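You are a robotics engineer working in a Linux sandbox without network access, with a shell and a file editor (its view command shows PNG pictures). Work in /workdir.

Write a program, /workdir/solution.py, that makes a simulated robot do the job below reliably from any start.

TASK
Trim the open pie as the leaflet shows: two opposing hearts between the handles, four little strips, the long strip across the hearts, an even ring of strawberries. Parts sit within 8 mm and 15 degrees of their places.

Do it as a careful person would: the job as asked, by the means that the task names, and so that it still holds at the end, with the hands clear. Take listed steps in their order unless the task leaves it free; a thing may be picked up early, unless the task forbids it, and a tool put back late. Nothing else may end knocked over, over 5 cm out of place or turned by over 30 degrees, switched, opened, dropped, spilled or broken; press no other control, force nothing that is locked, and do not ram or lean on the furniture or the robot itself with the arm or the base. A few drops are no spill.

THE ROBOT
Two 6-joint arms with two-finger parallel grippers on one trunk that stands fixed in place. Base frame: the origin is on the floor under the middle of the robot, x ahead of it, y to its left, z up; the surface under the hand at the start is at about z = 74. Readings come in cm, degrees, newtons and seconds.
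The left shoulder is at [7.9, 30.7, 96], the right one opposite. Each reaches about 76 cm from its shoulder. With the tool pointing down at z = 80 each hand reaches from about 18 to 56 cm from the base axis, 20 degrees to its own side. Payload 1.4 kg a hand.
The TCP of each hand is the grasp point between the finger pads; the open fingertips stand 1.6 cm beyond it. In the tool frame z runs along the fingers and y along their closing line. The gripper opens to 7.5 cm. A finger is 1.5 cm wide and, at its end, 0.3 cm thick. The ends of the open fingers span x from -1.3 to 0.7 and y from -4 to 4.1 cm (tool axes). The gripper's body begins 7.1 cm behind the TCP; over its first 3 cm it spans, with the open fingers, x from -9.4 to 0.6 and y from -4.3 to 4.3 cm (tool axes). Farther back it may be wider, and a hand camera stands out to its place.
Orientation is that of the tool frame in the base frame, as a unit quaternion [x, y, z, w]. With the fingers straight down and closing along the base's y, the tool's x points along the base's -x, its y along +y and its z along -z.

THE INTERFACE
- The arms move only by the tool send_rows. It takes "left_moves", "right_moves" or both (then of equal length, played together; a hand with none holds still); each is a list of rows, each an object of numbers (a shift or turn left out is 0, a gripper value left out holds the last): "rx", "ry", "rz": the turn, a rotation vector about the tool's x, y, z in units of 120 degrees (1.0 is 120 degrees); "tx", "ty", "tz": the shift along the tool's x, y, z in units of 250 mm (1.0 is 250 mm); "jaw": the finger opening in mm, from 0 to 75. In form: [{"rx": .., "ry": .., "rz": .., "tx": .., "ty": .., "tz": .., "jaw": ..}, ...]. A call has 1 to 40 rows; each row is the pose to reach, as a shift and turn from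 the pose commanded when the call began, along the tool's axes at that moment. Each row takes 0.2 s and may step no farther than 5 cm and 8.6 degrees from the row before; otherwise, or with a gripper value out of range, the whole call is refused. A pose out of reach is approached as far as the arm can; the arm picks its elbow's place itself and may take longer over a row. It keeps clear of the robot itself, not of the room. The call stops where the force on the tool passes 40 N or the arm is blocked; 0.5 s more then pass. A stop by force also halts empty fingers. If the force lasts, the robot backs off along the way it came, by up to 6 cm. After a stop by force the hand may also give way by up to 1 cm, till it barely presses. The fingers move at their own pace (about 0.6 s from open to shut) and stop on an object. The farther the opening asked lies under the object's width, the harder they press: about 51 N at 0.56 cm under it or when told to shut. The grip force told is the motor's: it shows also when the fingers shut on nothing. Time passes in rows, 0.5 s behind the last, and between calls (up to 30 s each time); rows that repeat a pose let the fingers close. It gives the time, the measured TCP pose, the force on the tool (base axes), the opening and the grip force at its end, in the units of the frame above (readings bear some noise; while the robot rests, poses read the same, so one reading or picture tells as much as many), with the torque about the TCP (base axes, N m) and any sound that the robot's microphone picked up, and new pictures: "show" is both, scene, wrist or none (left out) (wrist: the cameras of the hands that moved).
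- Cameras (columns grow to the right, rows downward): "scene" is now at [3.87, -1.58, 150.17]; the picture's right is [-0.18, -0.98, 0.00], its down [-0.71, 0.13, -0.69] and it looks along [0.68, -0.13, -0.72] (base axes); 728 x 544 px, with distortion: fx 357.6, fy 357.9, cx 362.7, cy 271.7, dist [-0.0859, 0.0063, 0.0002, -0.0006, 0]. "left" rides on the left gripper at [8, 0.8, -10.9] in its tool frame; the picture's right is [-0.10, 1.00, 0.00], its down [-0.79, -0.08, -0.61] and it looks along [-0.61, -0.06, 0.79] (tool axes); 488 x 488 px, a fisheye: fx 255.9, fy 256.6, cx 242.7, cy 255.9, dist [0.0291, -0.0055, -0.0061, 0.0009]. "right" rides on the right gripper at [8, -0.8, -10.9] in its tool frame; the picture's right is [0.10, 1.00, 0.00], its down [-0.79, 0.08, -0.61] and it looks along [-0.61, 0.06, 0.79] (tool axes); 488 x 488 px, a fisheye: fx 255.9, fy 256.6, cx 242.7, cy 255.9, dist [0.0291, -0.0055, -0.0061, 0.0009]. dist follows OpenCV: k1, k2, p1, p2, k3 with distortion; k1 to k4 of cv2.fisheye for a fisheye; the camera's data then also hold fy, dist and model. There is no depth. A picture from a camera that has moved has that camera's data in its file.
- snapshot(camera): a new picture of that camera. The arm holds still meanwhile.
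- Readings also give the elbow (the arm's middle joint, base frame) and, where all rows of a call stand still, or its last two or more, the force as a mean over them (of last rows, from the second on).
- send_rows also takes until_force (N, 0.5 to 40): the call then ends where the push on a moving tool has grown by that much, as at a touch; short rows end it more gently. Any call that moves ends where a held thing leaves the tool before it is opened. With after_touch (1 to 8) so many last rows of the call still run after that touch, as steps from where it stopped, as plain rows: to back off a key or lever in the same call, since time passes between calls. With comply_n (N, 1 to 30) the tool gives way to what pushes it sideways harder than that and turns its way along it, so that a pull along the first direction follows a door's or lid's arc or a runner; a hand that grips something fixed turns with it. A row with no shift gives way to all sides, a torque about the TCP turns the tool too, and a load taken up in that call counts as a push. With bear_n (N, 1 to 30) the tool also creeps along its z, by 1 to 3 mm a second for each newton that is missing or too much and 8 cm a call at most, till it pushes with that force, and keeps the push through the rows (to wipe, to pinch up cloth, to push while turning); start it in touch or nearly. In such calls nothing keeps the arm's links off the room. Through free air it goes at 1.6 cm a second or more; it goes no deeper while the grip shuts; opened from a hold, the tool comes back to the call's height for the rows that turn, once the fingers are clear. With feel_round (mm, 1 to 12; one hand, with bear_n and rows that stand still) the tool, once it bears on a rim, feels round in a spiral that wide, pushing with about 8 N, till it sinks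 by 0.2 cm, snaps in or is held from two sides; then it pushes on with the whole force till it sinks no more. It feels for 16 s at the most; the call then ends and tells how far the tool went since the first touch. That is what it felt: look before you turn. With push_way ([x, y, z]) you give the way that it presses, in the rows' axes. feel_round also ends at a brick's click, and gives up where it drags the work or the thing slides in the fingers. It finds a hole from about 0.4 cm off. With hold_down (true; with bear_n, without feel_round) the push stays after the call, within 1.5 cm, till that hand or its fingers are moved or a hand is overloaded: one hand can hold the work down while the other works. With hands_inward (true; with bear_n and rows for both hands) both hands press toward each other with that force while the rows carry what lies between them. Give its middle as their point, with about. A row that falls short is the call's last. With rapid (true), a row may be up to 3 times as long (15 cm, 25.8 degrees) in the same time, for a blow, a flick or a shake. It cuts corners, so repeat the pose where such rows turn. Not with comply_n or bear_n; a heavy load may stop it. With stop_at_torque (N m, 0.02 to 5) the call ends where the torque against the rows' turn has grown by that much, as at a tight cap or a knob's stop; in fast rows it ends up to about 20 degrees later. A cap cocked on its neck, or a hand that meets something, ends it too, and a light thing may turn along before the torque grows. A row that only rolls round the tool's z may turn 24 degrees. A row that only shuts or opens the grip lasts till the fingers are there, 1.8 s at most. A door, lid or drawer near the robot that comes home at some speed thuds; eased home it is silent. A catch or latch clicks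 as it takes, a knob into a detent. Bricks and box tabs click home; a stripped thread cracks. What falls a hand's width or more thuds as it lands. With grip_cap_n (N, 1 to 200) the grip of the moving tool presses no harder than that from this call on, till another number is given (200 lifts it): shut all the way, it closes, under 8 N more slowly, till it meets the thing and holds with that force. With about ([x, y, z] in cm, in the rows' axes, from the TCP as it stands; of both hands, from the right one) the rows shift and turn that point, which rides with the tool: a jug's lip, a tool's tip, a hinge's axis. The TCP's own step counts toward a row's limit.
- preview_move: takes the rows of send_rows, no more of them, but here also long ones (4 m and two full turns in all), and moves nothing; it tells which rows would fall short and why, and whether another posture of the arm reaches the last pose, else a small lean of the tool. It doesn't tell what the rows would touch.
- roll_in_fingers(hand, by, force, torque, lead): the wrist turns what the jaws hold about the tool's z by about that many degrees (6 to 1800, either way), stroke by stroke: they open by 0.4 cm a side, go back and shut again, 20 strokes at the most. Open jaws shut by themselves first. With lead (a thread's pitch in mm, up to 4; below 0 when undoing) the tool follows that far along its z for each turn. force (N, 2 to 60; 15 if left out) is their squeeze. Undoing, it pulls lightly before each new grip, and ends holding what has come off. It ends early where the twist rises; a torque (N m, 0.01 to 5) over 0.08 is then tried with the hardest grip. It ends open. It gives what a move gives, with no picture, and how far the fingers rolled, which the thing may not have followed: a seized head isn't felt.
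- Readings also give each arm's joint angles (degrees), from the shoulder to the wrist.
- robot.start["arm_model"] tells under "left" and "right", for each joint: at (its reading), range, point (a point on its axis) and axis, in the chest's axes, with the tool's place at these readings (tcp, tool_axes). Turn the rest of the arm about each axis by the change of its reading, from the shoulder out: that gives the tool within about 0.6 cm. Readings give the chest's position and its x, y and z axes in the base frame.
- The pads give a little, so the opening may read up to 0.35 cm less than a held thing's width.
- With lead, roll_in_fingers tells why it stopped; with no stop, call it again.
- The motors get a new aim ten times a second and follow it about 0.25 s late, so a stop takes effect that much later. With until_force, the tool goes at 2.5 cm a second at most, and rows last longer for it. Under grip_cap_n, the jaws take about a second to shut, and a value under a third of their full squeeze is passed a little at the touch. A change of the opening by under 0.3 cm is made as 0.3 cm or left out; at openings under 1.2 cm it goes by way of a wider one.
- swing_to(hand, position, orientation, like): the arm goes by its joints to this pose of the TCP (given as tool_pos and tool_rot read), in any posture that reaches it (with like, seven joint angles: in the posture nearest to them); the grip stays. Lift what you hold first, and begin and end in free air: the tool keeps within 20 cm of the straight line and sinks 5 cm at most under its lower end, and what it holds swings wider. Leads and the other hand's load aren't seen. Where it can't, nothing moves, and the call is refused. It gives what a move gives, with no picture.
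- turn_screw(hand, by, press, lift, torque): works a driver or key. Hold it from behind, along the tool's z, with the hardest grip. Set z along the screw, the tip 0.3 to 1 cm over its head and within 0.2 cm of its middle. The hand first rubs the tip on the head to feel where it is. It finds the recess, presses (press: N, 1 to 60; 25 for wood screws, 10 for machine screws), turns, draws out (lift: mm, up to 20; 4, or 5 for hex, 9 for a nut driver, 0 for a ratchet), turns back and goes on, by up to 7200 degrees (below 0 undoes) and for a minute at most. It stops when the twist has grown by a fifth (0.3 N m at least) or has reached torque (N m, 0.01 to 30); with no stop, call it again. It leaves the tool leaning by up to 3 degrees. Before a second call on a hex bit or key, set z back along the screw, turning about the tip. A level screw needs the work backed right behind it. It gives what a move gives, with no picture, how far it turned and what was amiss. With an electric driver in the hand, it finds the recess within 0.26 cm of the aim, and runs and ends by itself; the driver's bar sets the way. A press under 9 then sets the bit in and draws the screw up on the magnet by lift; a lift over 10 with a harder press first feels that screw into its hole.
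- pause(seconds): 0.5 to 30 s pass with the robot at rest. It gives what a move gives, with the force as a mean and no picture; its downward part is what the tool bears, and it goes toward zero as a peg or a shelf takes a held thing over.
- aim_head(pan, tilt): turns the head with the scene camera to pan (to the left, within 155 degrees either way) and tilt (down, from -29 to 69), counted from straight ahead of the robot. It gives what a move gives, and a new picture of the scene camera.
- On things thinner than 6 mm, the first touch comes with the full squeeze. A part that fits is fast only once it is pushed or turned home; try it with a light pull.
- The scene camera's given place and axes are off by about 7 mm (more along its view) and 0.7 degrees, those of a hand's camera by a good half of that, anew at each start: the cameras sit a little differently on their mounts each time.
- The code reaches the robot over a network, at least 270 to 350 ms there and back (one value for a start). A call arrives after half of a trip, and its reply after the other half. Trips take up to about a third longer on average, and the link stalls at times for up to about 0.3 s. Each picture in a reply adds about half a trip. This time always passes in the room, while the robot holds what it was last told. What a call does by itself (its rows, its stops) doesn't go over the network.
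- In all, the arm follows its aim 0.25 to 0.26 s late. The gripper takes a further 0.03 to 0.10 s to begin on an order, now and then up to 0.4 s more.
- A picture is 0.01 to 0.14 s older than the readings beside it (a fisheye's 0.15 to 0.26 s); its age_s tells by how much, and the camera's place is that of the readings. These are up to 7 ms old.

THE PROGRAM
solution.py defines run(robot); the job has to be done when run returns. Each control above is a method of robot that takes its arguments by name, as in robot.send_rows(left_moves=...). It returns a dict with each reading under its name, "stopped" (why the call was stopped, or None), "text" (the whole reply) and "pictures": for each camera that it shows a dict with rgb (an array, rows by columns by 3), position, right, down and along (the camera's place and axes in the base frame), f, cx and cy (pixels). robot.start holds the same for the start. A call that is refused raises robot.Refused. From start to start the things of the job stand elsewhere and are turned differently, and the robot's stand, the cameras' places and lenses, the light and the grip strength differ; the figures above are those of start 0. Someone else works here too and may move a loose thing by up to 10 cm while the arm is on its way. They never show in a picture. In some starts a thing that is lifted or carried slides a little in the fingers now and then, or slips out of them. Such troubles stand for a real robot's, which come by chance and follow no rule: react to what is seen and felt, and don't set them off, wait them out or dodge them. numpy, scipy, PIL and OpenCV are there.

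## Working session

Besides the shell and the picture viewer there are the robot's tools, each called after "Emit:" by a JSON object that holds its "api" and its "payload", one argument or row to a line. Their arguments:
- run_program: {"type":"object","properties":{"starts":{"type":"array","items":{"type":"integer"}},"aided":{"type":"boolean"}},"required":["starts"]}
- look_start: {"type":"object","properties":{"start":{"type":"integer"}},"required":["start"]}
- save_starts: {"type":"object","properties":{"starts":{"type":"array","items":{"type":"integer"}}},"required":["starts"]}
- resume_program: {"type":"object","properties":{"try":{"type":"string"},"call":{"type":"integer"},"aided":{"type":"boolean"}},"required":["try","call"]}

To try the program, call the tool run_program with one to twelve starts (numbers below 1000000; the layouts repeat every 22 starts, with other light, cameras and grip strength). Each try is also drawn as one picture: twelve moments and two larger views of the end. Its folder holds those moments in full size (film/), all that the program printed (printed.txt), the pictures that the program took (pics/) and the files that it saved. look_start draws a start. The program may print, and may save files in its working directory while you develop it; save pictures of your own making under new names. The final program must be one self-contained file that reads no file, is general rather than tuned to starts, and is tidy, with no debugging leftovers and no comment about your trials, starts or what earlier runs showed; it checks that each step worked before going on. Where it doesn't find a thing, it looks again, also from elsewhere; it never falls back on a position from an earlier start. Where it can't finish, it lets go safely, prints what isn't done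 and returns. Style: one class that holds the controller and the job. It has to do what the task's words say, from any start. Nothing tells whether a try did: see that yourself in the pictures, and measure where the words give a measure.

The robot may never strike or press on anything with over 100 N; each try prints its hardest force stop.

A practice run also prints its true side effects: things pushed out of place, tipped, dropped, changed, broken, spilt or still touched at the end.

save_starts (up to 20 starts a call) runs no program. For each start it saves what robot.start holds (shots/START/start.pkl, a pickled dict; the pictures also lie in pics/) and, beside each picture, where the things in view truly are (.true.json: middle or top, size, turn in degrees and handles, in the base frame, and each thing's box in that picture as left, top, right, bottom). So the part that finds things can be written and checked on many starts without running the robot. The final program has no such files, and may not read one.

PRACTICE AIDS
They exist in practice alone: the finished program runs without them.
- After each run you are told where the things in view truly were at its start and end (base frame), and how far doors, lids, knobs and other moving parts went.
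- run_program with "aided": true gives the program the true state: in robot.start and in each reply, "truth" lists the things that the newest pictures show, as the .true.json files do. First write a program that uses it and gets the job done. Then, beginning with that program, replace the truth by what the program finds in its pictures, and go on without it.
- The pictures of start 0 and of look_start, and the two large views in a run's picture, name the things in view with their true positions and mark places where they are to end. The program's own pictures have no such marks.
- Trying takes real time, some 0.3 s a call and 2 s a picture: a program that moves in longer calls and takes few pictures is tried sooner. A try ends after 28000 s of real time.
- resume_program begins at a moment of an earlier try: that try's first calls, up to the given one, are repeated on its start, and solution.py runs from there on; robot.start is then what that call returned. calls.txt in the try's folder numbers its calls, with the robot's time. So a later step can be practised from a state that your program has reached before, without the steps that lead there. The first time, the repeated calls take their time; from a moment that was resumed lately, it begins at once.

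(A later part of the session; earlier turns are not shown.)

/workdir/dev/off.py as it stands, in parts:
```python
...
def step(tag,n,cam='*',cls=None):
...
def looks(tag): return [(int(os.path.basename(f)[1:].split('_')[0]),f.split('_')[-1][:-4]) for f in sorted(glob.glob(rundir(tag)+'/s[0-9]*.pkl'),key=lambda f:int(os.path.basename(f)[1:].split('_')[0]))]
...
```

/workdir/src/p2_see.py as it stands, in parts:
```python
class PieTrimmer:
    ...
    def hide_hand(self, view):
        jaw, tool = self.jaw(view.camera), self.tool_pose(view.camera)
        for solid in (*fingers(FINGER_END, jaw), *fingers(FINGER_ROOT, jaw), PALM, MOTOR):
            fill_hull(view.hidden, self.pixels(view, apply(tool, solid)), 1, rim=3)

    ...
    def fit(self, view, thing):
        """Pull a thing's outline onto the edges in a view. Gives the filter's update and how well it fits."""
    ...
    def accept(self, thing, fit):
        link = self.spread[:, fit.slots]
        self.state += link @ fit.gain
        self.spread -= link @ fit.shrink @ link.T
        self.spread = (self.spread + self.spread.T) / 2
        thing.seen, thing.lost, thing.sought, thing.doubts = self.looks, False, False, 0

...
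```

View /workdir/tmp/a.png

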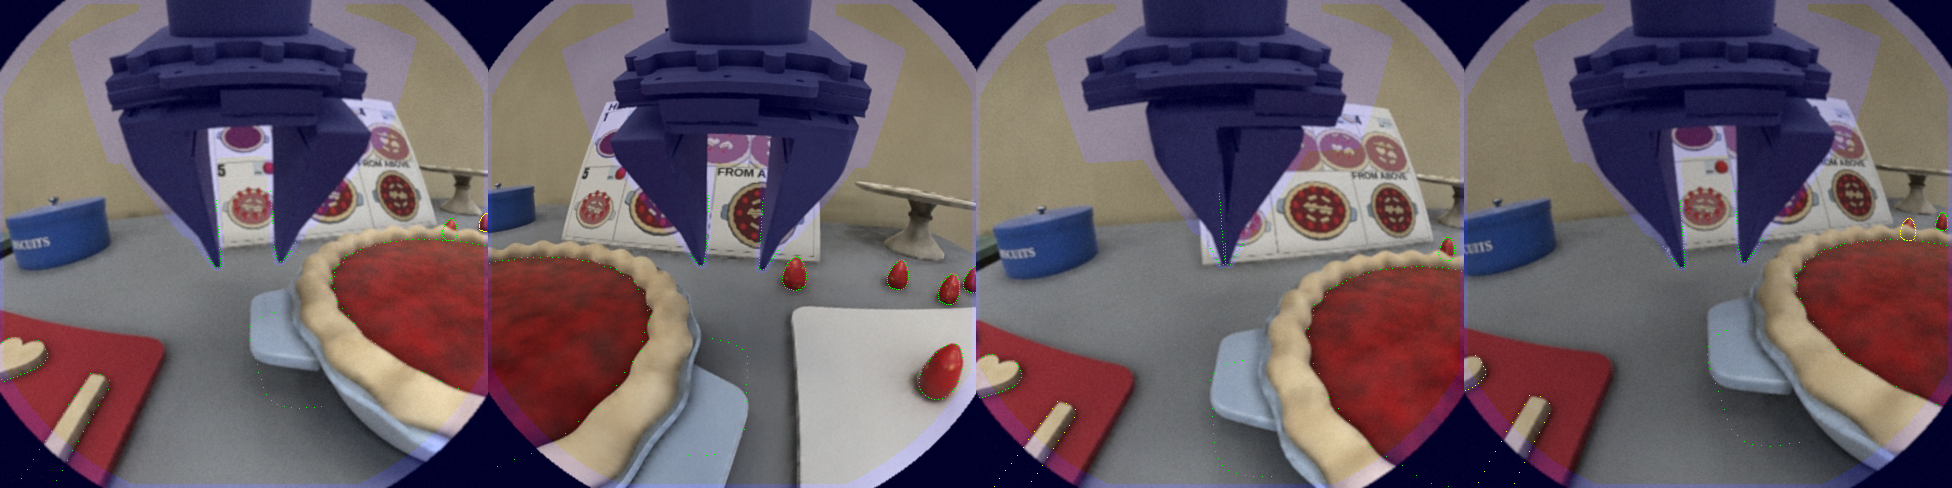

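```bash
cd /workdir/dev && cat > pm.py <<'E'
from off import *
class H(PieTrimmer):
    only=None
    def edges_of(self,view,thing,eye):
        e=super().edges_of(view,thing,eye)
        return e if self.only is None or thing.kind!='pie' else [e[self.only]]
for tag in sys.argv[1:]:
    L=looks(tag); R=[]
    for n,cam in L[1:90:2]:
        c,v=step(tag,n,cam,H)
        if cam!='scene': c.hide_hand(v)
        f=c.fit(v,c.pie)
        if f.gain is None or f.shown<.3: continue
        c.accept(c.pie,f); c.only=1
        try: g=c.fit(v,c.pie)
        except Exception: continue
        R.append('%d%s:%.2f/%.2f/%.2f/%.2f'%(n,cam[0],f.shown,f.misfit,g.shown,g.misfit))
    print(tag,' '.join(x.replace('0.','.') for x in R))
E
python pm.py 036_start0 036_start2 036_start5 036_start7 036_start8
```

```text
036_start0 5l:.91/.07/.62/.21 9l:.46/.30/1.00/.49 13r:.69/.66/1.00/1.00 18s:1.00/.21/1.00/.11 37r:.37/.24/.00/1.00 41r:.37/.26/.00/1.00 47r:.56/.12/1.00/.14 52r:.55/.36/1.00/.24 80r:.56/.38/1.00/1.00 87l:.55/.36/1.00/1.00 94r:.56/.39/1.00/1.00 101l:.59/.34/1.00/1.00 108r:.57/.37/1.00/1.00 115l:.59/.41/1.00/1.00 122r:.56/.36/1.00/1.00 129l:.59/.32/1.00/1.00 136r:.56/.39/1.00/1.00 143l:.60/.34/1.00/1.00 150r:.56/.38/1.00/1.00 157l:.59/.32/1.00/1.00 164r:.55/.36/1.00/1.00 171l:.59/.33/1.00/1.00 178r:.56/.44/1.00/1.00 185l:.60/.32/1.00/1.00 192r:.56/.38/1.00/1.00 195l:.56/.64/1.00/1.00 205l:.55/.63/1.00/1.00 209l:.55/.62/1.00/1.00 219l:.57/.45/1.00/1.00 223l:.55/.60/1.00/1.00 233l:.55/.44/1.00/1.00 237l:.55/.64/1.00/1.00 247l:.55/.83/1.00/1.00 251l:.55/.63/1.00/1.00 261l:.55/.60/1.00/1.00 265l:.55/.64/1.00/1.00 272l:.54/.93/1.00/.79 291l:.47/.24/.00/1.00
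036_start2 5l:.95/.05/.80/.15 13r:.99/.43/1.00/1.00 15r:.54/.28/1.00/1.00 19s:1.00/.16/1.00/.05 43r:.61/.23/1.00/.68 47r:.62/.33/1.00/.45 95l:.79/.14/.71/.01 99l:.75/.20/.60/.06 101l:.69/.14/.58/.01 114l:.78/.15/.71/.02 118l:.78/.18/.70/.09 140l:.66/.13/.39/.01 144l:.66/.12/.39/.06 161l:.55/.02/.47/.03 165l:.61/.07/.47/.09 180l:.58/.05/.56/.04 184l:.64/.04/.59/.04 194l:.72/.05/.88/.05 198l:.69/.11/.84/.20 208l:.77/.02/.81/.01 212l:.67/.04/.74/.03 214l:.45/.37/.78/.56 221l:.63/.17/.12/1.00 225l:.66/.17/.20/.00 230r:.53/.40/1.00/.66 237r:.45/.17/.26/1.00 242r:.40/.42/.24/1.00 258l:.40/.03/.22/1.00 263l:.35/.19/.22/1.00 267r:.50/.28/1.00/.62 281r:.52/.82/.29/1.00 286r:.54/.16/.24/1.00
036_start5 5l:1.00/.11/1.00/.50 9l:.71/.19/.57/1.00 13r:.65/.15/.28/1.00 19s:1.00/.16/1.00/.16 24s:1.00/.19/1.00/.23 26s:1.00/.15/1.00/.17 28r:.52/.16/.49/.16 30r:.42/.26/.59/.28 34l:.78/.16/.48/1.00 39r:.55/.25/1.00/.40 62r:.55/.36/1.00/.35 64r:.74/.21/.54/.13 88r:.89/.21/1.00/.10 112r:.48/.07/.47/.18 126r:.50/.06/.44/.07 147r:.69/.08/.80/.09 168r:.88/.10/1.00/.15 172r:.88/.29/1.00/.26 174r:.38/.41/.00/1.00 182r:.60/.28/.07/1.00 187r:.64/.88/.17/1.00 191s:1.00/.21/1.00/.22 193s:1.00/.14/1.00/.12 196r:.71/.24/.92/.54 198r:.52/.18/.49/.15 200r:.42/.29/.57/.35 204l:.68/.20/.45/1.00 208r:.42/.82/1.00/.60 219r:.42/.81/1.00/.56 221r:.38/.04/.22/1.00 236r:.31/.81/.10/1.00
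036_start7 5l:1.00/.05/1.00/.04 9l:.33/.24/.85/.16 13r:.69/.08/.17/1.00 15r:.65/.10/.27/1.00 19s:1.00/.23/1.00/.10 24r:.59/.17/1.00/.25 28r:.59/.35/1.00/.24 59r:.61/.28/1.00/1.00 70l:.61/.29/1.00/1.00 74l:.59/.57/1.00/1.00 85r:.58/.30/1.00/1.00 96l:.61/.31/1.00/1.00 100l:.59/.59/1.00/1.00 111r:.59/.29/1.00/1.00 122l:.61/.27/1.00/1.00 126l:.59/.59/1.00/1.00 137r:.59/.31/1.00/1.00 148l:.61/.28/1.00/1.00 152l:.59/.66/1.00/1.00 162l:.61/.31/1.00/1.00 166l:.58/.63/1.00/1.00 177r:.59/.31/1.00/1.00 188l:.61/.32/1.00/1.00 192l:.58/.66/1.00/1.00 198l:.62/.31/1.00/1.00 205r:.59/.31/1.00/1.00 208l:.60/.68/1.00/1.00 219r:.59/.31/1.00/1.00 230l:.61/.38/1.00/1.00 234l:.59/.64/1.00/1.00 245r:.59/.33/1.00/1.00 273l:.45/.86/1.00/1.00 275l:.47/.67/1.00/.83 284r:.32/.67/.59/1.00 291r:.32/.69/.59/1.00 294r:.63/.34/.25/1.00 301l:.61/.94/1.00/1.00 303l:.45/.91/1.00/.80 324l:.88/.65/.87/1.00 329l:.92/.50/.95/1.00
036_start8 5l:.98/.13/1.00/.24 7l:.36/.21/.52/.23 9l:.71/.25/1.00/.22 20s:.98/.12/.91/.08 36r:.53/.29/.00/1.00 60r:.51/.08/.26/.01 80r:.53/.09/.46/.01 97r:.49/.07/.34/.09 118r:.68/.07/.79/.06 122r:.54/.66/1.00/.57 137r:.55/.52/1.00/.54 139r:.76/.20/.81/.23 156r:.56/.28/.00/1.00 160r:.30/.06/.00/1.00 171r:.33/.05/.00/1.00 173r:.40/.00/.32/.00 177r:.41/.53/1.00/.49 189r:.40/.33/1.00/.25 191r:.33/.03/.17/1.00 195r:.41/.43/.62/.58 207r:.39/.30/.62/.29 210r:.31/.16/.00/1.00 234r:.41/.06/.29/.13 238r:.39/.38/.53/.29 245r:.40/.09/.55/.04 248r:.38/.06/.25/.11 254r:.36/.44/1.00/.41 268r:.35/.30/1.00/.44 270r:.36/.11/.20/.00
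```

```bash
cd /workdir && wc -l src/*.py && cat src/p1_head.py
```

```text
  417 src/p1_head.py
  430 src/p2_see.py
  247 src/p3_move.py
  130 src/p4_plan.py
  359 src/p5_job.py
 1583 total
"""Trim the pie: two hearts, four little strips, the long strip, then a ring of strawberries.

The arms' readings are some degrees off, so one Kalman filter holds the errors of both arms and
of all cameras together with the poses of the things. It is fed with the things' outlines in every
picture. Lengths are in cm, angles in degrees, poses are 4 x 4 matrices in the base frame.
"""
import contextlib

import cv2
import numpy as np
from scipy import ndimage
from scipy.spatial.transform import Rotation

X, Y, Z = 0, 1, 2
HANDS = ("left", "right")
SIDE = {"left": 1, "right": -1}

# Heights in the room.
TABLE, BOARD, FILLING, CRUST, HANDLE, CLUTTER = 74.0, 74.8, 78.3, 79.3, 78.05, 90.0
PASTRY_THICKNESS, BOARD_SIZE = 0.8, np.array([24.0, 18.0])
LYING_TILT, RIGHTING_LEAN = 106.0, 20.0

# The arm. Joints: swivel, shoulder, elbow, wrist pitch, wrist yaw, roll.
ARM_BASE, SHOULDER, UPPER_ARM, FOREARM, WRIST = (6.0, 30.0, 96.02), 2.02, 26.39, 25.2, 7.42
WRIST_TO_TCP, ELBOW_KINK, STRAIGHTEST = np.array([4.39, 0.0, 16.6]), 13.72, 7.0
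JOINT_LOW = np.array([-140.0, -85.0, 6.0, -71.0, -85.0, -115.0])
JOINT_HIGH = np.array([140.0, 115.0, 155.0, 99.0, 85.0, 115.0])
JOINT_COMFORT = np.array([10.0, 10.0, 45.0, 12.0, 20.0, 15.0])
FRICTION_LAG, BACKLASH = np.array([0.27, 0.8, 0.4, 0.27, 0.35, 0.32]), 0.18
STIFFNESS = np.array([1.35, 1.35, 1.35, 0.25, 0.17, 0.12])  # N m per degree
PLATFORM_EDGE, PLATFORM_ROOM = np.array([11.0, 82.0]), 8.0  # the robot's own front edge (x, z)
PARKED = np.array([62.0, 0.0, 88.0, 90.0, 0.0, 0.0])
ROW_KEYS, ROW_UNITS = ("tx", "ty", "tz", "rx", "ry", "rz"), np.array([25.0] * 3 + [120.0] * 3)
HEAD_AIMS = ((-10.0, 55.0), (-35.0, 50.0), (15.0, 55.0))
PULL_FORCE, HOVER, HOOK_GAP, RELAY_COST = 10.5, 5.0, 1.0, 3.0
FAR = 69.5  # from this far out a standing berry is drawn nearer before it is taken
GAP, WIDER = 0.68, 0.61  # how much wider than a thing the fingers open, and more where there is room
JAW_STEP, NARROW = 0.3, 1.16  # the fingers' shortest move, and the opening under which they move by way of a wider one

# An arm's part of the filter's state, and how far each entry may be off at first.
OFFSET, LOCAL, STAND, MOUNT, SLACK = slice(0, 6), slice(6, 12), slice(12, 18), slice(18, 24), 24
LOCAL_SPREAD = np.array([0.1, 0.12, 0.12, 0.2, 0.25, 0.15])
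ARM_SPREAD = np.r_[[2.2] * 6, LOCAL_SPREAD, 1, 1, 1, 0.7, 1, 0.3, [0.35] * 3, [0.45] * 3, 0.08]
HEAD_SPREAD = np.array([0.7, 0.7, 1.2, 0.7, 0.7, 0.7])
SEATED, SLID = (0.15, 0.06, 0.12, 1.0, 2.0, 1.5), (0.6, 0.1, 0.6, 4.0, 15.0, 4.0)

# The map of the table.
CELL, MAP_CORNER, MAP_SHAPE = 0.25, np.array([0.0, -105.0]), (440, 720)
MARGINS = (0.25, 0.75, 1.5)


def shift(by):
    by = np.asarray(by, float)
    pose = np.tile(np.eye(4), by.shape[:-1] + (1, 1))
    pose[..., :3, 3] = by
    return pose


def turn(axis, angle):
    angle = np.radians(angle)
    pose = np.tile(np.eye(4), np.shape(angle) + (1, 1))
    a, b = (axis + 1) % 3, (axis + 2) % 3
    pose[..., a, a] = pose[..., b, b] = np.cos(angle)
    pose[..., b, a], pose[..., a, b] = np.sin(angle), -np.sin(angle)
    return pose


def rigid(six):
    """The pose for a shift and a rotation vector."""
    six = np.asarray(six, float)
    pose = shift(six[..., :3])
    pose[..., :3, :3] = Rotation.from_rotvec(six[..., 3:], degrees=True).as_matrix()
    return pose


def unrigid(pose):
    vector = Rotation.from_matrix(pose[..., :3, :3]).as_rotvec(degrees=True)
    return np.concatenate([pose[..., :3, 3], vector], -1)


def inverse(pose):
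    return np.linalg.inv(pose)


def apply(pose, points):
    return points @ np.swapaxes(pose[..., :3, :3], -1, -2) + pose[..., None, :3, 3]


def length(vectors):
    return np.linalg.norm(vectors, axis=-1)


def unit(vectors):
    return vectors / (length(vectors)[..., None] + 1e-12)


def bearing(vectors):
    return np.degrees(np.arctan2(vectors[..., Y], vectors[..., X]))


def wrap(angle, period=360.0):
    return (angle + period / 2) % period - period / 2


def combinations(*values):
    return [grid.ravel() for grid in np.meshgrid(*values, indexing="ij")]


def disc(radius):
    return cv2.getStructuringElement(cv2.MORPH_ELLIPSE, (2 * int(round(radius)) + 1,) * 2)


def fill_hull(image, pixels, value, rim=0):
    hull = cv2.convexHull(np.clip(np.round(pixels), -9999, 9999).astype(np.int32))
    cv2.fillConvexPoly(image, hull, value)
    if rim:
        cv2.polylines(image, [hull], True, value, 2 * rim)


def cells(points):
    """The map's (row, column) for points of the room."""
    index = np.round((np.asarray(points)[..., :2] - MAP_CORNER) / CELL).astype(int)
    return np.clip(index[..., 0], 0, MAP_SHAPE[0] - 1), np.clip(index[..., 1], 0, MAP_SHAPE[1] - 1)


def draw(image, points, value):
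    fill_hull(image, (points[:, 1::-1] - MAP_CORNER[::-1]) / CELL, value)


def hand_turn(heading, tilt, roll=0.0):
    """Fingers down, then tipped forward along a heading, then rolled."""
    return turn(Z, heading) @ turn(Y, 180.0 - np.asarray(tilt)) @ turn(Z, roll)


def arm_base(hand):
    return np.array(ARM_BASE) * [1, SIDE[hand], 1]


def forward(q):
    """The tool's pose relative to the arm's base."""
    pose = turn(Z, q[..., 0]) @ shift([SHOULDER, 0, 0])
    for joint, link in ((1, UPPER_ARM), (2, FOREARM), (3, WRIST)):
        pose = pose @ turn(Y, q[..., joint]) @ shift([0, 0, link])
    return pose @ turn(X, q[..., 4]) @ turn(Z, q[..., 5]) @ shift(WRIST_TO_TCP)


def backward(pose):
    """The joints for a pose relative to the arm's base; beyond its reach the arm is at its straightest."""
    wrist = pose[..., :3, 3] - pose[..., :3, :3] @ WRIST_TO_TCP
    swivel = bearing(wrist)
    rest = turn(Z, -swivel) @ pose
    pitch = np.arctan2(rest[..., 0, 2], rest[..., 2, 2]) % (2 * np.pi)
    yaw = -np.arcsin(np.clip(rest[..., 1, 2], -1, 1))
    roll = np.arctan2(rest[..., 1, 0], rest[..., 1, 1])
    out = length(wrist[..., :2]) - SHOULDER - WRIST * np.sin(pitch)
    up = wrist[..., Z] - WRIST * np.cos(pitch)
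    cosine = (out ** 2 + up ** 2 - UPPER_ARM ** 2 - FOREARM ** 2) / (2 * UPPER_ARM * FOREARM)
    elbow = np.maximum(np.arccos(np.clip(cosine, -1, 1)), np.radians(STRAIGHTEST))
    lift = np.arctan2(out, up) - np.arctan2(FOREARM * np.sin(elbow), UPPER_ARM + FOREARM * np.cos(elbow))
    return np.degrees(np.stack([np.radians(swivel), lift, elbow, pitch - lift - elbow, yaw, roll], -1))


def prism(outline, low, high):
    return np.vstack([np.c_[outline, np.full(len(outline), z)] for z in (low, high)])


def slab(long, wide):
    return prism(np.array([[1, 1], [-1, 1], [-1, -1], [1, -1]]) * [long / 2, wide / 2], -0.4, 0.4)


def circle(radius, count=24):
    angle = np.arange(count) * 2 * np.pi / count
    return np.c_[radius * np.cos(angle), radius * np.sin(angle)]


def revolved(profile, count=24):
    return np.vstack([np.c_[circle(radius, count), np.full(count, z)] for z, radius in profile])


def heart_shape():
    angle = np.radians(np.linspace(-47, 90, 10))
    lobe = np.c_[1.2 + 1.3 * np.cos(angle), 0.8 + 1.3 * np.sin(angle)]
    return prism(np.vstack([lobe, lobe * [-1, 1], [[0, -2.1]]]), -0.4, 0.4)


def loft(sections, gap):
    """Points on the sides of a body given by its sections (z, x from, x to, y from, y to)."""
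    sections, points = np.array(sections, float), []
    for z in np.linspace(sections[0, 0], sections[-1, 0], int(np.ptp(sections[:, 0]) / gap) + 2):
        x0, x1, y0, y1 = (np.interp(z, sections[:, 0], sections[:, k]) for k in range(1, 5))
        xs, ys = (np.linspace(a, b, int((b - a) / gap) + 2) for a, b in ((x0, x1), (y0, y1)))
        points += [(x, y, z) for x in xs for y in ys if x in (x0, x1) or y in (y0, y1)]
    return np.array(points)


# Shapes about their middles (the pie: about its foot, handles along x).
SHAPES = {
    "heart": heart_shape(),
    "little strip": slab(3.6, 1.4),
    "long strip": slab(11.6, 1.1),
    "berry": revolved([(-1.7, 1.03), (-1.3, 1.28), (-0.6, 1.36), (0.65, 1.07), (1.3, 0.68), (1.7, 0.28)]),
    "pie": revolved([(0.0, 11.0), (4.2, 13.15), (4.9, 13.0), (5.3, 12.3)], 36),
}
HALF_HANDLE = np.array([[12.5, 3.55], [14.9, 2.95], [15.5, 2.6], [15.8, 1.9]])
HANDLE_SHAPE = prism(np.vstack([HALF_HANDLE, HALF_HANDLE * [1, -1]]), HANDLE - TABLE - 0.45, HANDLE - TABLE)
HANDLE_SHAPES = (HANDLE_SHAPE, HANDLE_SHAPE * [-1, 1, 1])
CRUST_RINGS = np.array([np.c_[circle(radius + crimp * np.sin(np.arange(96) * np.pi / 2), 96), np.full(96, z)]
                        for radius, crimp, z in ((11.04, 0.135, 4.2), (11.03, 0.07, 4.7), (11.63, 0.0, 5.3))])

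# The hand in the tool frame; a finger's y counts outward from its pad.
FINGER_END = loft([(-1.4, -3.4, 0.7, 0, 1.08), (1.6, -0.4, 0.7, 0, 0.3)], 0.7)
FINGER_ROOT = loft([(-5.6, -10.5, 0.7, 0, 2.7), (-3.8, -6.0, 0.7, 0, 2.1), (-1.4, -3.4, 0.7, 0, 1.3)], 1.8)
PALM = loft([(-9.5, -10.5, 0.7, -4.6, 4.6), (-5.6, -10.5, 0.7, -4.6, 4.6)], 2.4)
MOTOR = loft([(-15.0, -7.5, -1.4, -3.1, 3.1), (-9.5, -7.5, -1.4, -3.1, 3.1)], 4.0)
CAMERA_BOX = np.array([(x, y, z) for y in (-1.2, 0.0, 1.2)
                       for x, z in ((9.2, -10.3), (10.7, -12.2), (7.3, -11.8), (8.8, -13.7))])
HAND_CORNERS = np.array([[10.0, 0.0, -12.0], [-10.5, 4.6, -7.5], [-10.5, -4.6, -7.5]])

# The leaflet: what goes where on the pie (along the handles, across them, turn), in its order.
DESIGN = (
    [("heart", -2.9, 0.0, 0.0), ("heart", 2.9, 0.0, 180.0)]
    + [("little strip", 2.75 * u, 4.87 * v, -29.0 * u * v) for u in (-1, 1) for v in (-1, 1)]
    + [("long strip", 0.0, 0.0, 0.0)]
    + [("berry", u, v, 0.0) for u, v in circle(9.0, 10)]
)
RING = [index for index, (kind, *_) in enumerate(DESIGN) if kind == "berry"]
SYMMETRY = {"heart": 360.0, "little strip": 180.0, "long strip": 180.0, "berry": 15.0, "pie": 180.0}

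# Where pastry can be pinched: x, y, the hand's heading, the width between the pads, and a cost.
PINCHES = {
    "heart": [(-0.64 * side, 0.2, 43.0 * side + about, 4.3, 0.0) for side in (1, -1) for about in (0, 180)]
    + [(0.0, 0.8, heading, 5.0, 0.5) for heading in (90, 270)],
    "little strip": [(0.0, 0.0, 0.0, 1.4, 0.7), (0.0, 0.0, 90.0, 3.6, 0.0)],
    "long strip": [(0.0, 0.0, 0.0, 1.1, 0.0)],
}
# Where a berry can be pinched: height on its axis, how far along the fingers, the width, and a cost.
BERRY_PINCHES = ((-0.6, 1.0, 2.79, 0.0), (-0.2, 1.15, 2.7, 0.6), (0.2, 1.4, 2.5, 1.5))


class Record:
    def __init__(self, **fields):
        self.__dict__.update(fields)


class Trouble(Exception):
    """A step could not be done."""


def fingers(shape, jaw):
    return [(shape + [0, jaw / 2, 0]) * [1, side, 1] for side in (1, -1)]


def hand_points(jaw):
    """Points on the fingers' ends, and on the rest of the hand."""
    return np.vstack(fingers(FINGER_END, jaw)), np.vstack([*fingers(FINGER_ROOT, jaw), PALM, MOTOR, CAMERA_BOX])


def clearance(points, heights):
    return np.min(points[..., Z] - heights[cells(points)], -1)


def raised(pose, by):
    return shift([0.0, 0.0, by]) @ pose


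def backed(tool, by):
    """A tool pose drawn back: straight up, but along the fingers too where one of them is above the other."""
    slant = 8.0 * np.maximum(abs(tool[..., Z, Y, None]) - 0.1, 0.0)
    return shift(by * unit([0.0, 0.0, 1.0] - slant * tool[..., :3, Z])) @ tool


def alike(kind, poses):
    """All the poses in which a thing is as good as in the given ones, along a new axis."""
    lying = kind == "berry" and poses[..., Z, Z].max() < 0.8
    return poses[..., None, :, :] @ turn(Z, np.arange(0, 360, 360 if lying else SYMMETRY[kind]))


def resting_pose(kind, spot, floor, yaw, lean=0.0):
    """The pose of a thing that touches the floor under a spot, leaning over toward its yaw."""
    height = -apply(turn(Y, lean), SHAPES[kind])[:, Z].min()
    return shift([spot[X], spot[Y], floor + height]) @ turn(Z, yaw) @ turn(Y, lean)


def holds_for(kind, lying):
    """The ways to hold a thing: the tool's pose in the thing's frame, the open and shut jaw, and a cost."""
    ways = []
    for tilt in np.arange(-38, 72, 4):
        for x, y, heading, width, cost in PINCHES.get(kind, ()):
            tool = shift([x, y, 0.0]) @ hand_turn(heading, tilt) @ shift([-0.2, 0.0, -1.3])
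            ways.append((raised(tool, -0.11 - apply(tool, FINGER_END * [1, 0, 1])[:, Z].min()), width, cost))
        for height, depth, width, cost in BERRY_PINCHES[:(2 if lying else 3) * (kind == "berry")]:
            rolls = (0, -22, 22) if tilt > 52 else (0,)
            turns = [(turn(Y, -LYING_TILT * lying) @ hand_turn(heading, tilt, roll), abs(roll) / 20)
                     for roll in rolls for heading in (0, 180)[:1 + lying]]
            ways += [(shift([0.0, 0.0, height]) @ pose @ shift([-0.15, 0.0, -depth]), width, cost + more)
                     for pose, more in turns]
    return [Record(tool=tool, width=width, jaw=width + GAP, cost=cost) for tool, width, cost in ways]


def rough_holds(lying):
    """Holds on a berry from any side, also with the hand rolled over to reach far. It may turn in these."""
    level, holds = turn(Y, LYING_TILT * lying), []
    shape, belly = apply(level, SHAPES["berry"]), apply(level, np.array([[0.0, 0.0, -0.3]]))[0]
    slants = [(tilt + abs(roll) / 3, roll) for roll in np.r_[-45:-15:5, 20:50:5] for tilt in (42, 44, 46, 48)]
    for heading in np.arange(0, 360 if lying else 1, 15):
        for tilt, roll in slants + [(tilt, 0) for tilt in range(-20, 60, 12)]:
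            tool = shift(belly) @ hand_turn(heading, tilt, roll) @ shift([-0.15, 0.0, -1.25])
            across = apply(inverse(tool), shape)[:, Y]
            tool, width = tool @ shift([0.0, (across.min() + across.max()) / 2, 0.0]), np.ptp(across)
            jaw = width + GAP + 0.3 * (roll == 0)
            lift = max(shape[:, Z].min() + 0.03 - apply(tool, hand_points(jaw)[0])[:, Z].min(), 0.0)
            upward = tool[Z, :3] * [1, 0, 1]
            holds.append(Record(tool=inverse(level) @ tool @ shift(lift * upward / (upward @ upward)),
                                width=width, jaw=jaw, cost=3.0 * lift + (roll / 25) ** 2 + 2 * (width - 2.7)))
    return holds


def project(lens, points):
    """Pixels for points in the camera's frame."""
    k = lens["dist"]
    if lens["model"] == "fisheye":
        radius = length(points[:, :2]) + 1e-9
        angle = np.minimum(np.arctan2(radius, points[:, Z]), 1.6)
        flat = points[:, :2] * (angle * np.polyval([*k[3::-1], 1], angle ** 2) / radius)[:, None]
    else:
        x, y = np.clip(points[:, :2] / np.maximum(points[:, 2:], 1e-3), -1.6, 1.6).T
        square = x * x + y * y
        gain = np.polyval([k[4], k[1], k[0], 1], square)
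        flat = np.c_[x * gain + 2 * k[2] * x * y + k[3] * (square + 2 * x * x),
                     y * gain + 2 * k[3] * x * y + k[2] * (square + 2 * y * y)]
    return flat * [lens["f"], lens["fy"]] + [lens["cx"], lens["cy"]]


def rays(lens, pixels):
    """Unit rays in the camera's frame for pixels."""
    k = np.asarray(lens["dist"], float)
    flat = (np.asarray(pixels, float) - [lens["cx"], lens["cy"]]) / [lens["f"], lens["fy"]]
    if lens["model"] != "fisheye":
        return unit(np.c_[cv2.undistortPoints(flat[:, None], np.eye(3), k)[:, 0], np.ones(len(flat))])
    angle = radius = length(flat)
    for _ in range(5):
        angle = radius / np.polyval([*k[3::-1], 1], np.minimum(angle, 1.6) ** 2)
    return np.c_[unit(flat) * np.sin(angle)[:, None], np.cos(angle)]


def sample(image, pixels, outside=0.0):
    pixels = pixels.astype(np.float32).reshape(len(pixels), -1, 2)
    return cv2.remap(image, pixels[..., 0], pixels[..., 1], cv2.INTER_LINEAR, borderValue=outside)


def outline(shape, eye, count):
    """Points along a convex shape's outline as seen from eye, and the outward normals there."""
    sight = shape - eye
    along = unit(sight.mean(0))
    across = unit(np.cross(along, [0.31, 0.83, 0.47]))
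    flat = np.c_[sight @ across, sight @ np.cross(along, across)] / np.maximum(sight @ along, 1e-3)[:, None]
    ring = cv2.convexHull(flat.astype(np.float32), returnPoints=False).ravel()
    ring = np.r_[ring, ring[0]]
    run = np.r_[0, np.cumsum(length(np.diff(flat[ring], axis=0)))]
    at = (np.arange(count) + 0.5) * run[-1] / count
    points = np.stack([np.interp(at, run, shape[ring, k]) for k in range(3)], -1)
    edge = np.searchsorted(run, at)
    normals = unit(np.cross(shape[ring[edge]] - shape[ring[edge - 1]], points - eye))
    return points, normals * np.sign(np.sum(normals * (points - shape.mean(0)), 1))[:, None]


def filling_outline(eye):
    """Where the filling ends in a picture: at the crust's foot, or behind its shoulder or its crest."""
    normals = unit(np.cross(np.cross(CRUST_RINGS, [0, 0, 1.0]), CRUST_RINGS - eye))
    normals *= np.sign(np.sum(normals[..., :2] * CRUST_RINGS[..., :2], -1))[..., None]
    at = np.digitize(-normals[1, :, Z], [0.0, 0.7]), np.arange(CRUST_RINGS.shape[1])
    return CRUST_RINGS[at], normals[at]


def handles_outline(eye):
    """The handles' outlines as far as they show beside the crust."""
    points, normals = np.concatenate([outline(handle, eye, 48) for handle in HANDLE_SHAPES], 1)
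    at_crust = points + (eye - points) * ((5.0 - points[:, Z]) / (eye[Z] - points[:, Z]))[:, None]
    shown = (length(points[:, :2]) > 14.2) & (length(at_crust[:, :2]) > 13.4)
    return points[shown], normals[shown]


def patches_of(mask, radius):
    """The sizeable patches of a mask on the map in which a disc of this radius can move, the largest first."""
    labels, _ = ndimage.label(cv2.morphologyEx(mask.astype(np.uint8), cv2.MORPH_OPEN, disc(radius / CELL)))
    areas = np.bincount(labels.ravel())[1:] * CELL ** 2
    return [labels == 1 + k for k in np.argsort(-areas) if areas[k] > 70.0]


def find_board(field):
    """The corners of the board whose rim shows best in a field that is laid over the map."""
    slopes = np.array(np.gradient(cv2.GaussianBlur(field, (0, 0), 1.0)))
    slopes /= np.maximum(np.hypot(*slopes), 0.25)

    def match(yaw):
        board, corners = np.zeros((131, 131), np.float32), cv2.boxPoints(((65, 65), tuple(BOARD_SIZE / CELL), yaw))
        fill_hull(board, corners, 1)
        score = sum(cv2.filter2D(slope, -1, rim) for slope, rim in zip(slopes, np.gradient(board)))
        return score.max(), corners - 65 + np.unravel_index(np.argmax(score), score.shape)[::-1]

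    return max(map(match, np.arange(0.0, 180.0, 3.0)), key=lambda found: found[0])[1]


def find_edges(fields, pixels, normals, reach):
    """How far along each normal a field steps down, and whether one does. The first field that does counts."""
    steps = np.arange(-np.ceil(reach) - 3, np.ceil(reach) + 3.1, 0.5)
    lines, steps = pixels[:, None] + steps[:, None] * normals[:, None], steps[1:-1]
    offsets, found = np.zeros(len(pixels)), np.zeros(len(pixels), bool)
    for field in fields:
        drop = -8 * ndimage.gaussian_filter1d(sample(field, lines), 2.0, axis=1, order=1, mode="nearest")
        before, here, after = drop[:, :-2], drop[:, 1:-1], drop[:, 2:]
        peak = (here >= before) & (here > after) & (here > 0.35) & (abs(steps) <= reach)
        best = np.argmax(peak * np.minimum(here, 1.0) * np.exp(-(steps / reach) ** 2), 1)
        at = np.arange(len(best)), best
        fine = 0.25 * (before[at] - after[at]) / np.minimum(before[at] - 2 * here[at] + after[at], -1e-6)
        offsets, found = np.where(found, offsets, steps[best] + np.clip(fine, -0.3, 0.3)), found | peak[at]
    return offsets, found
```

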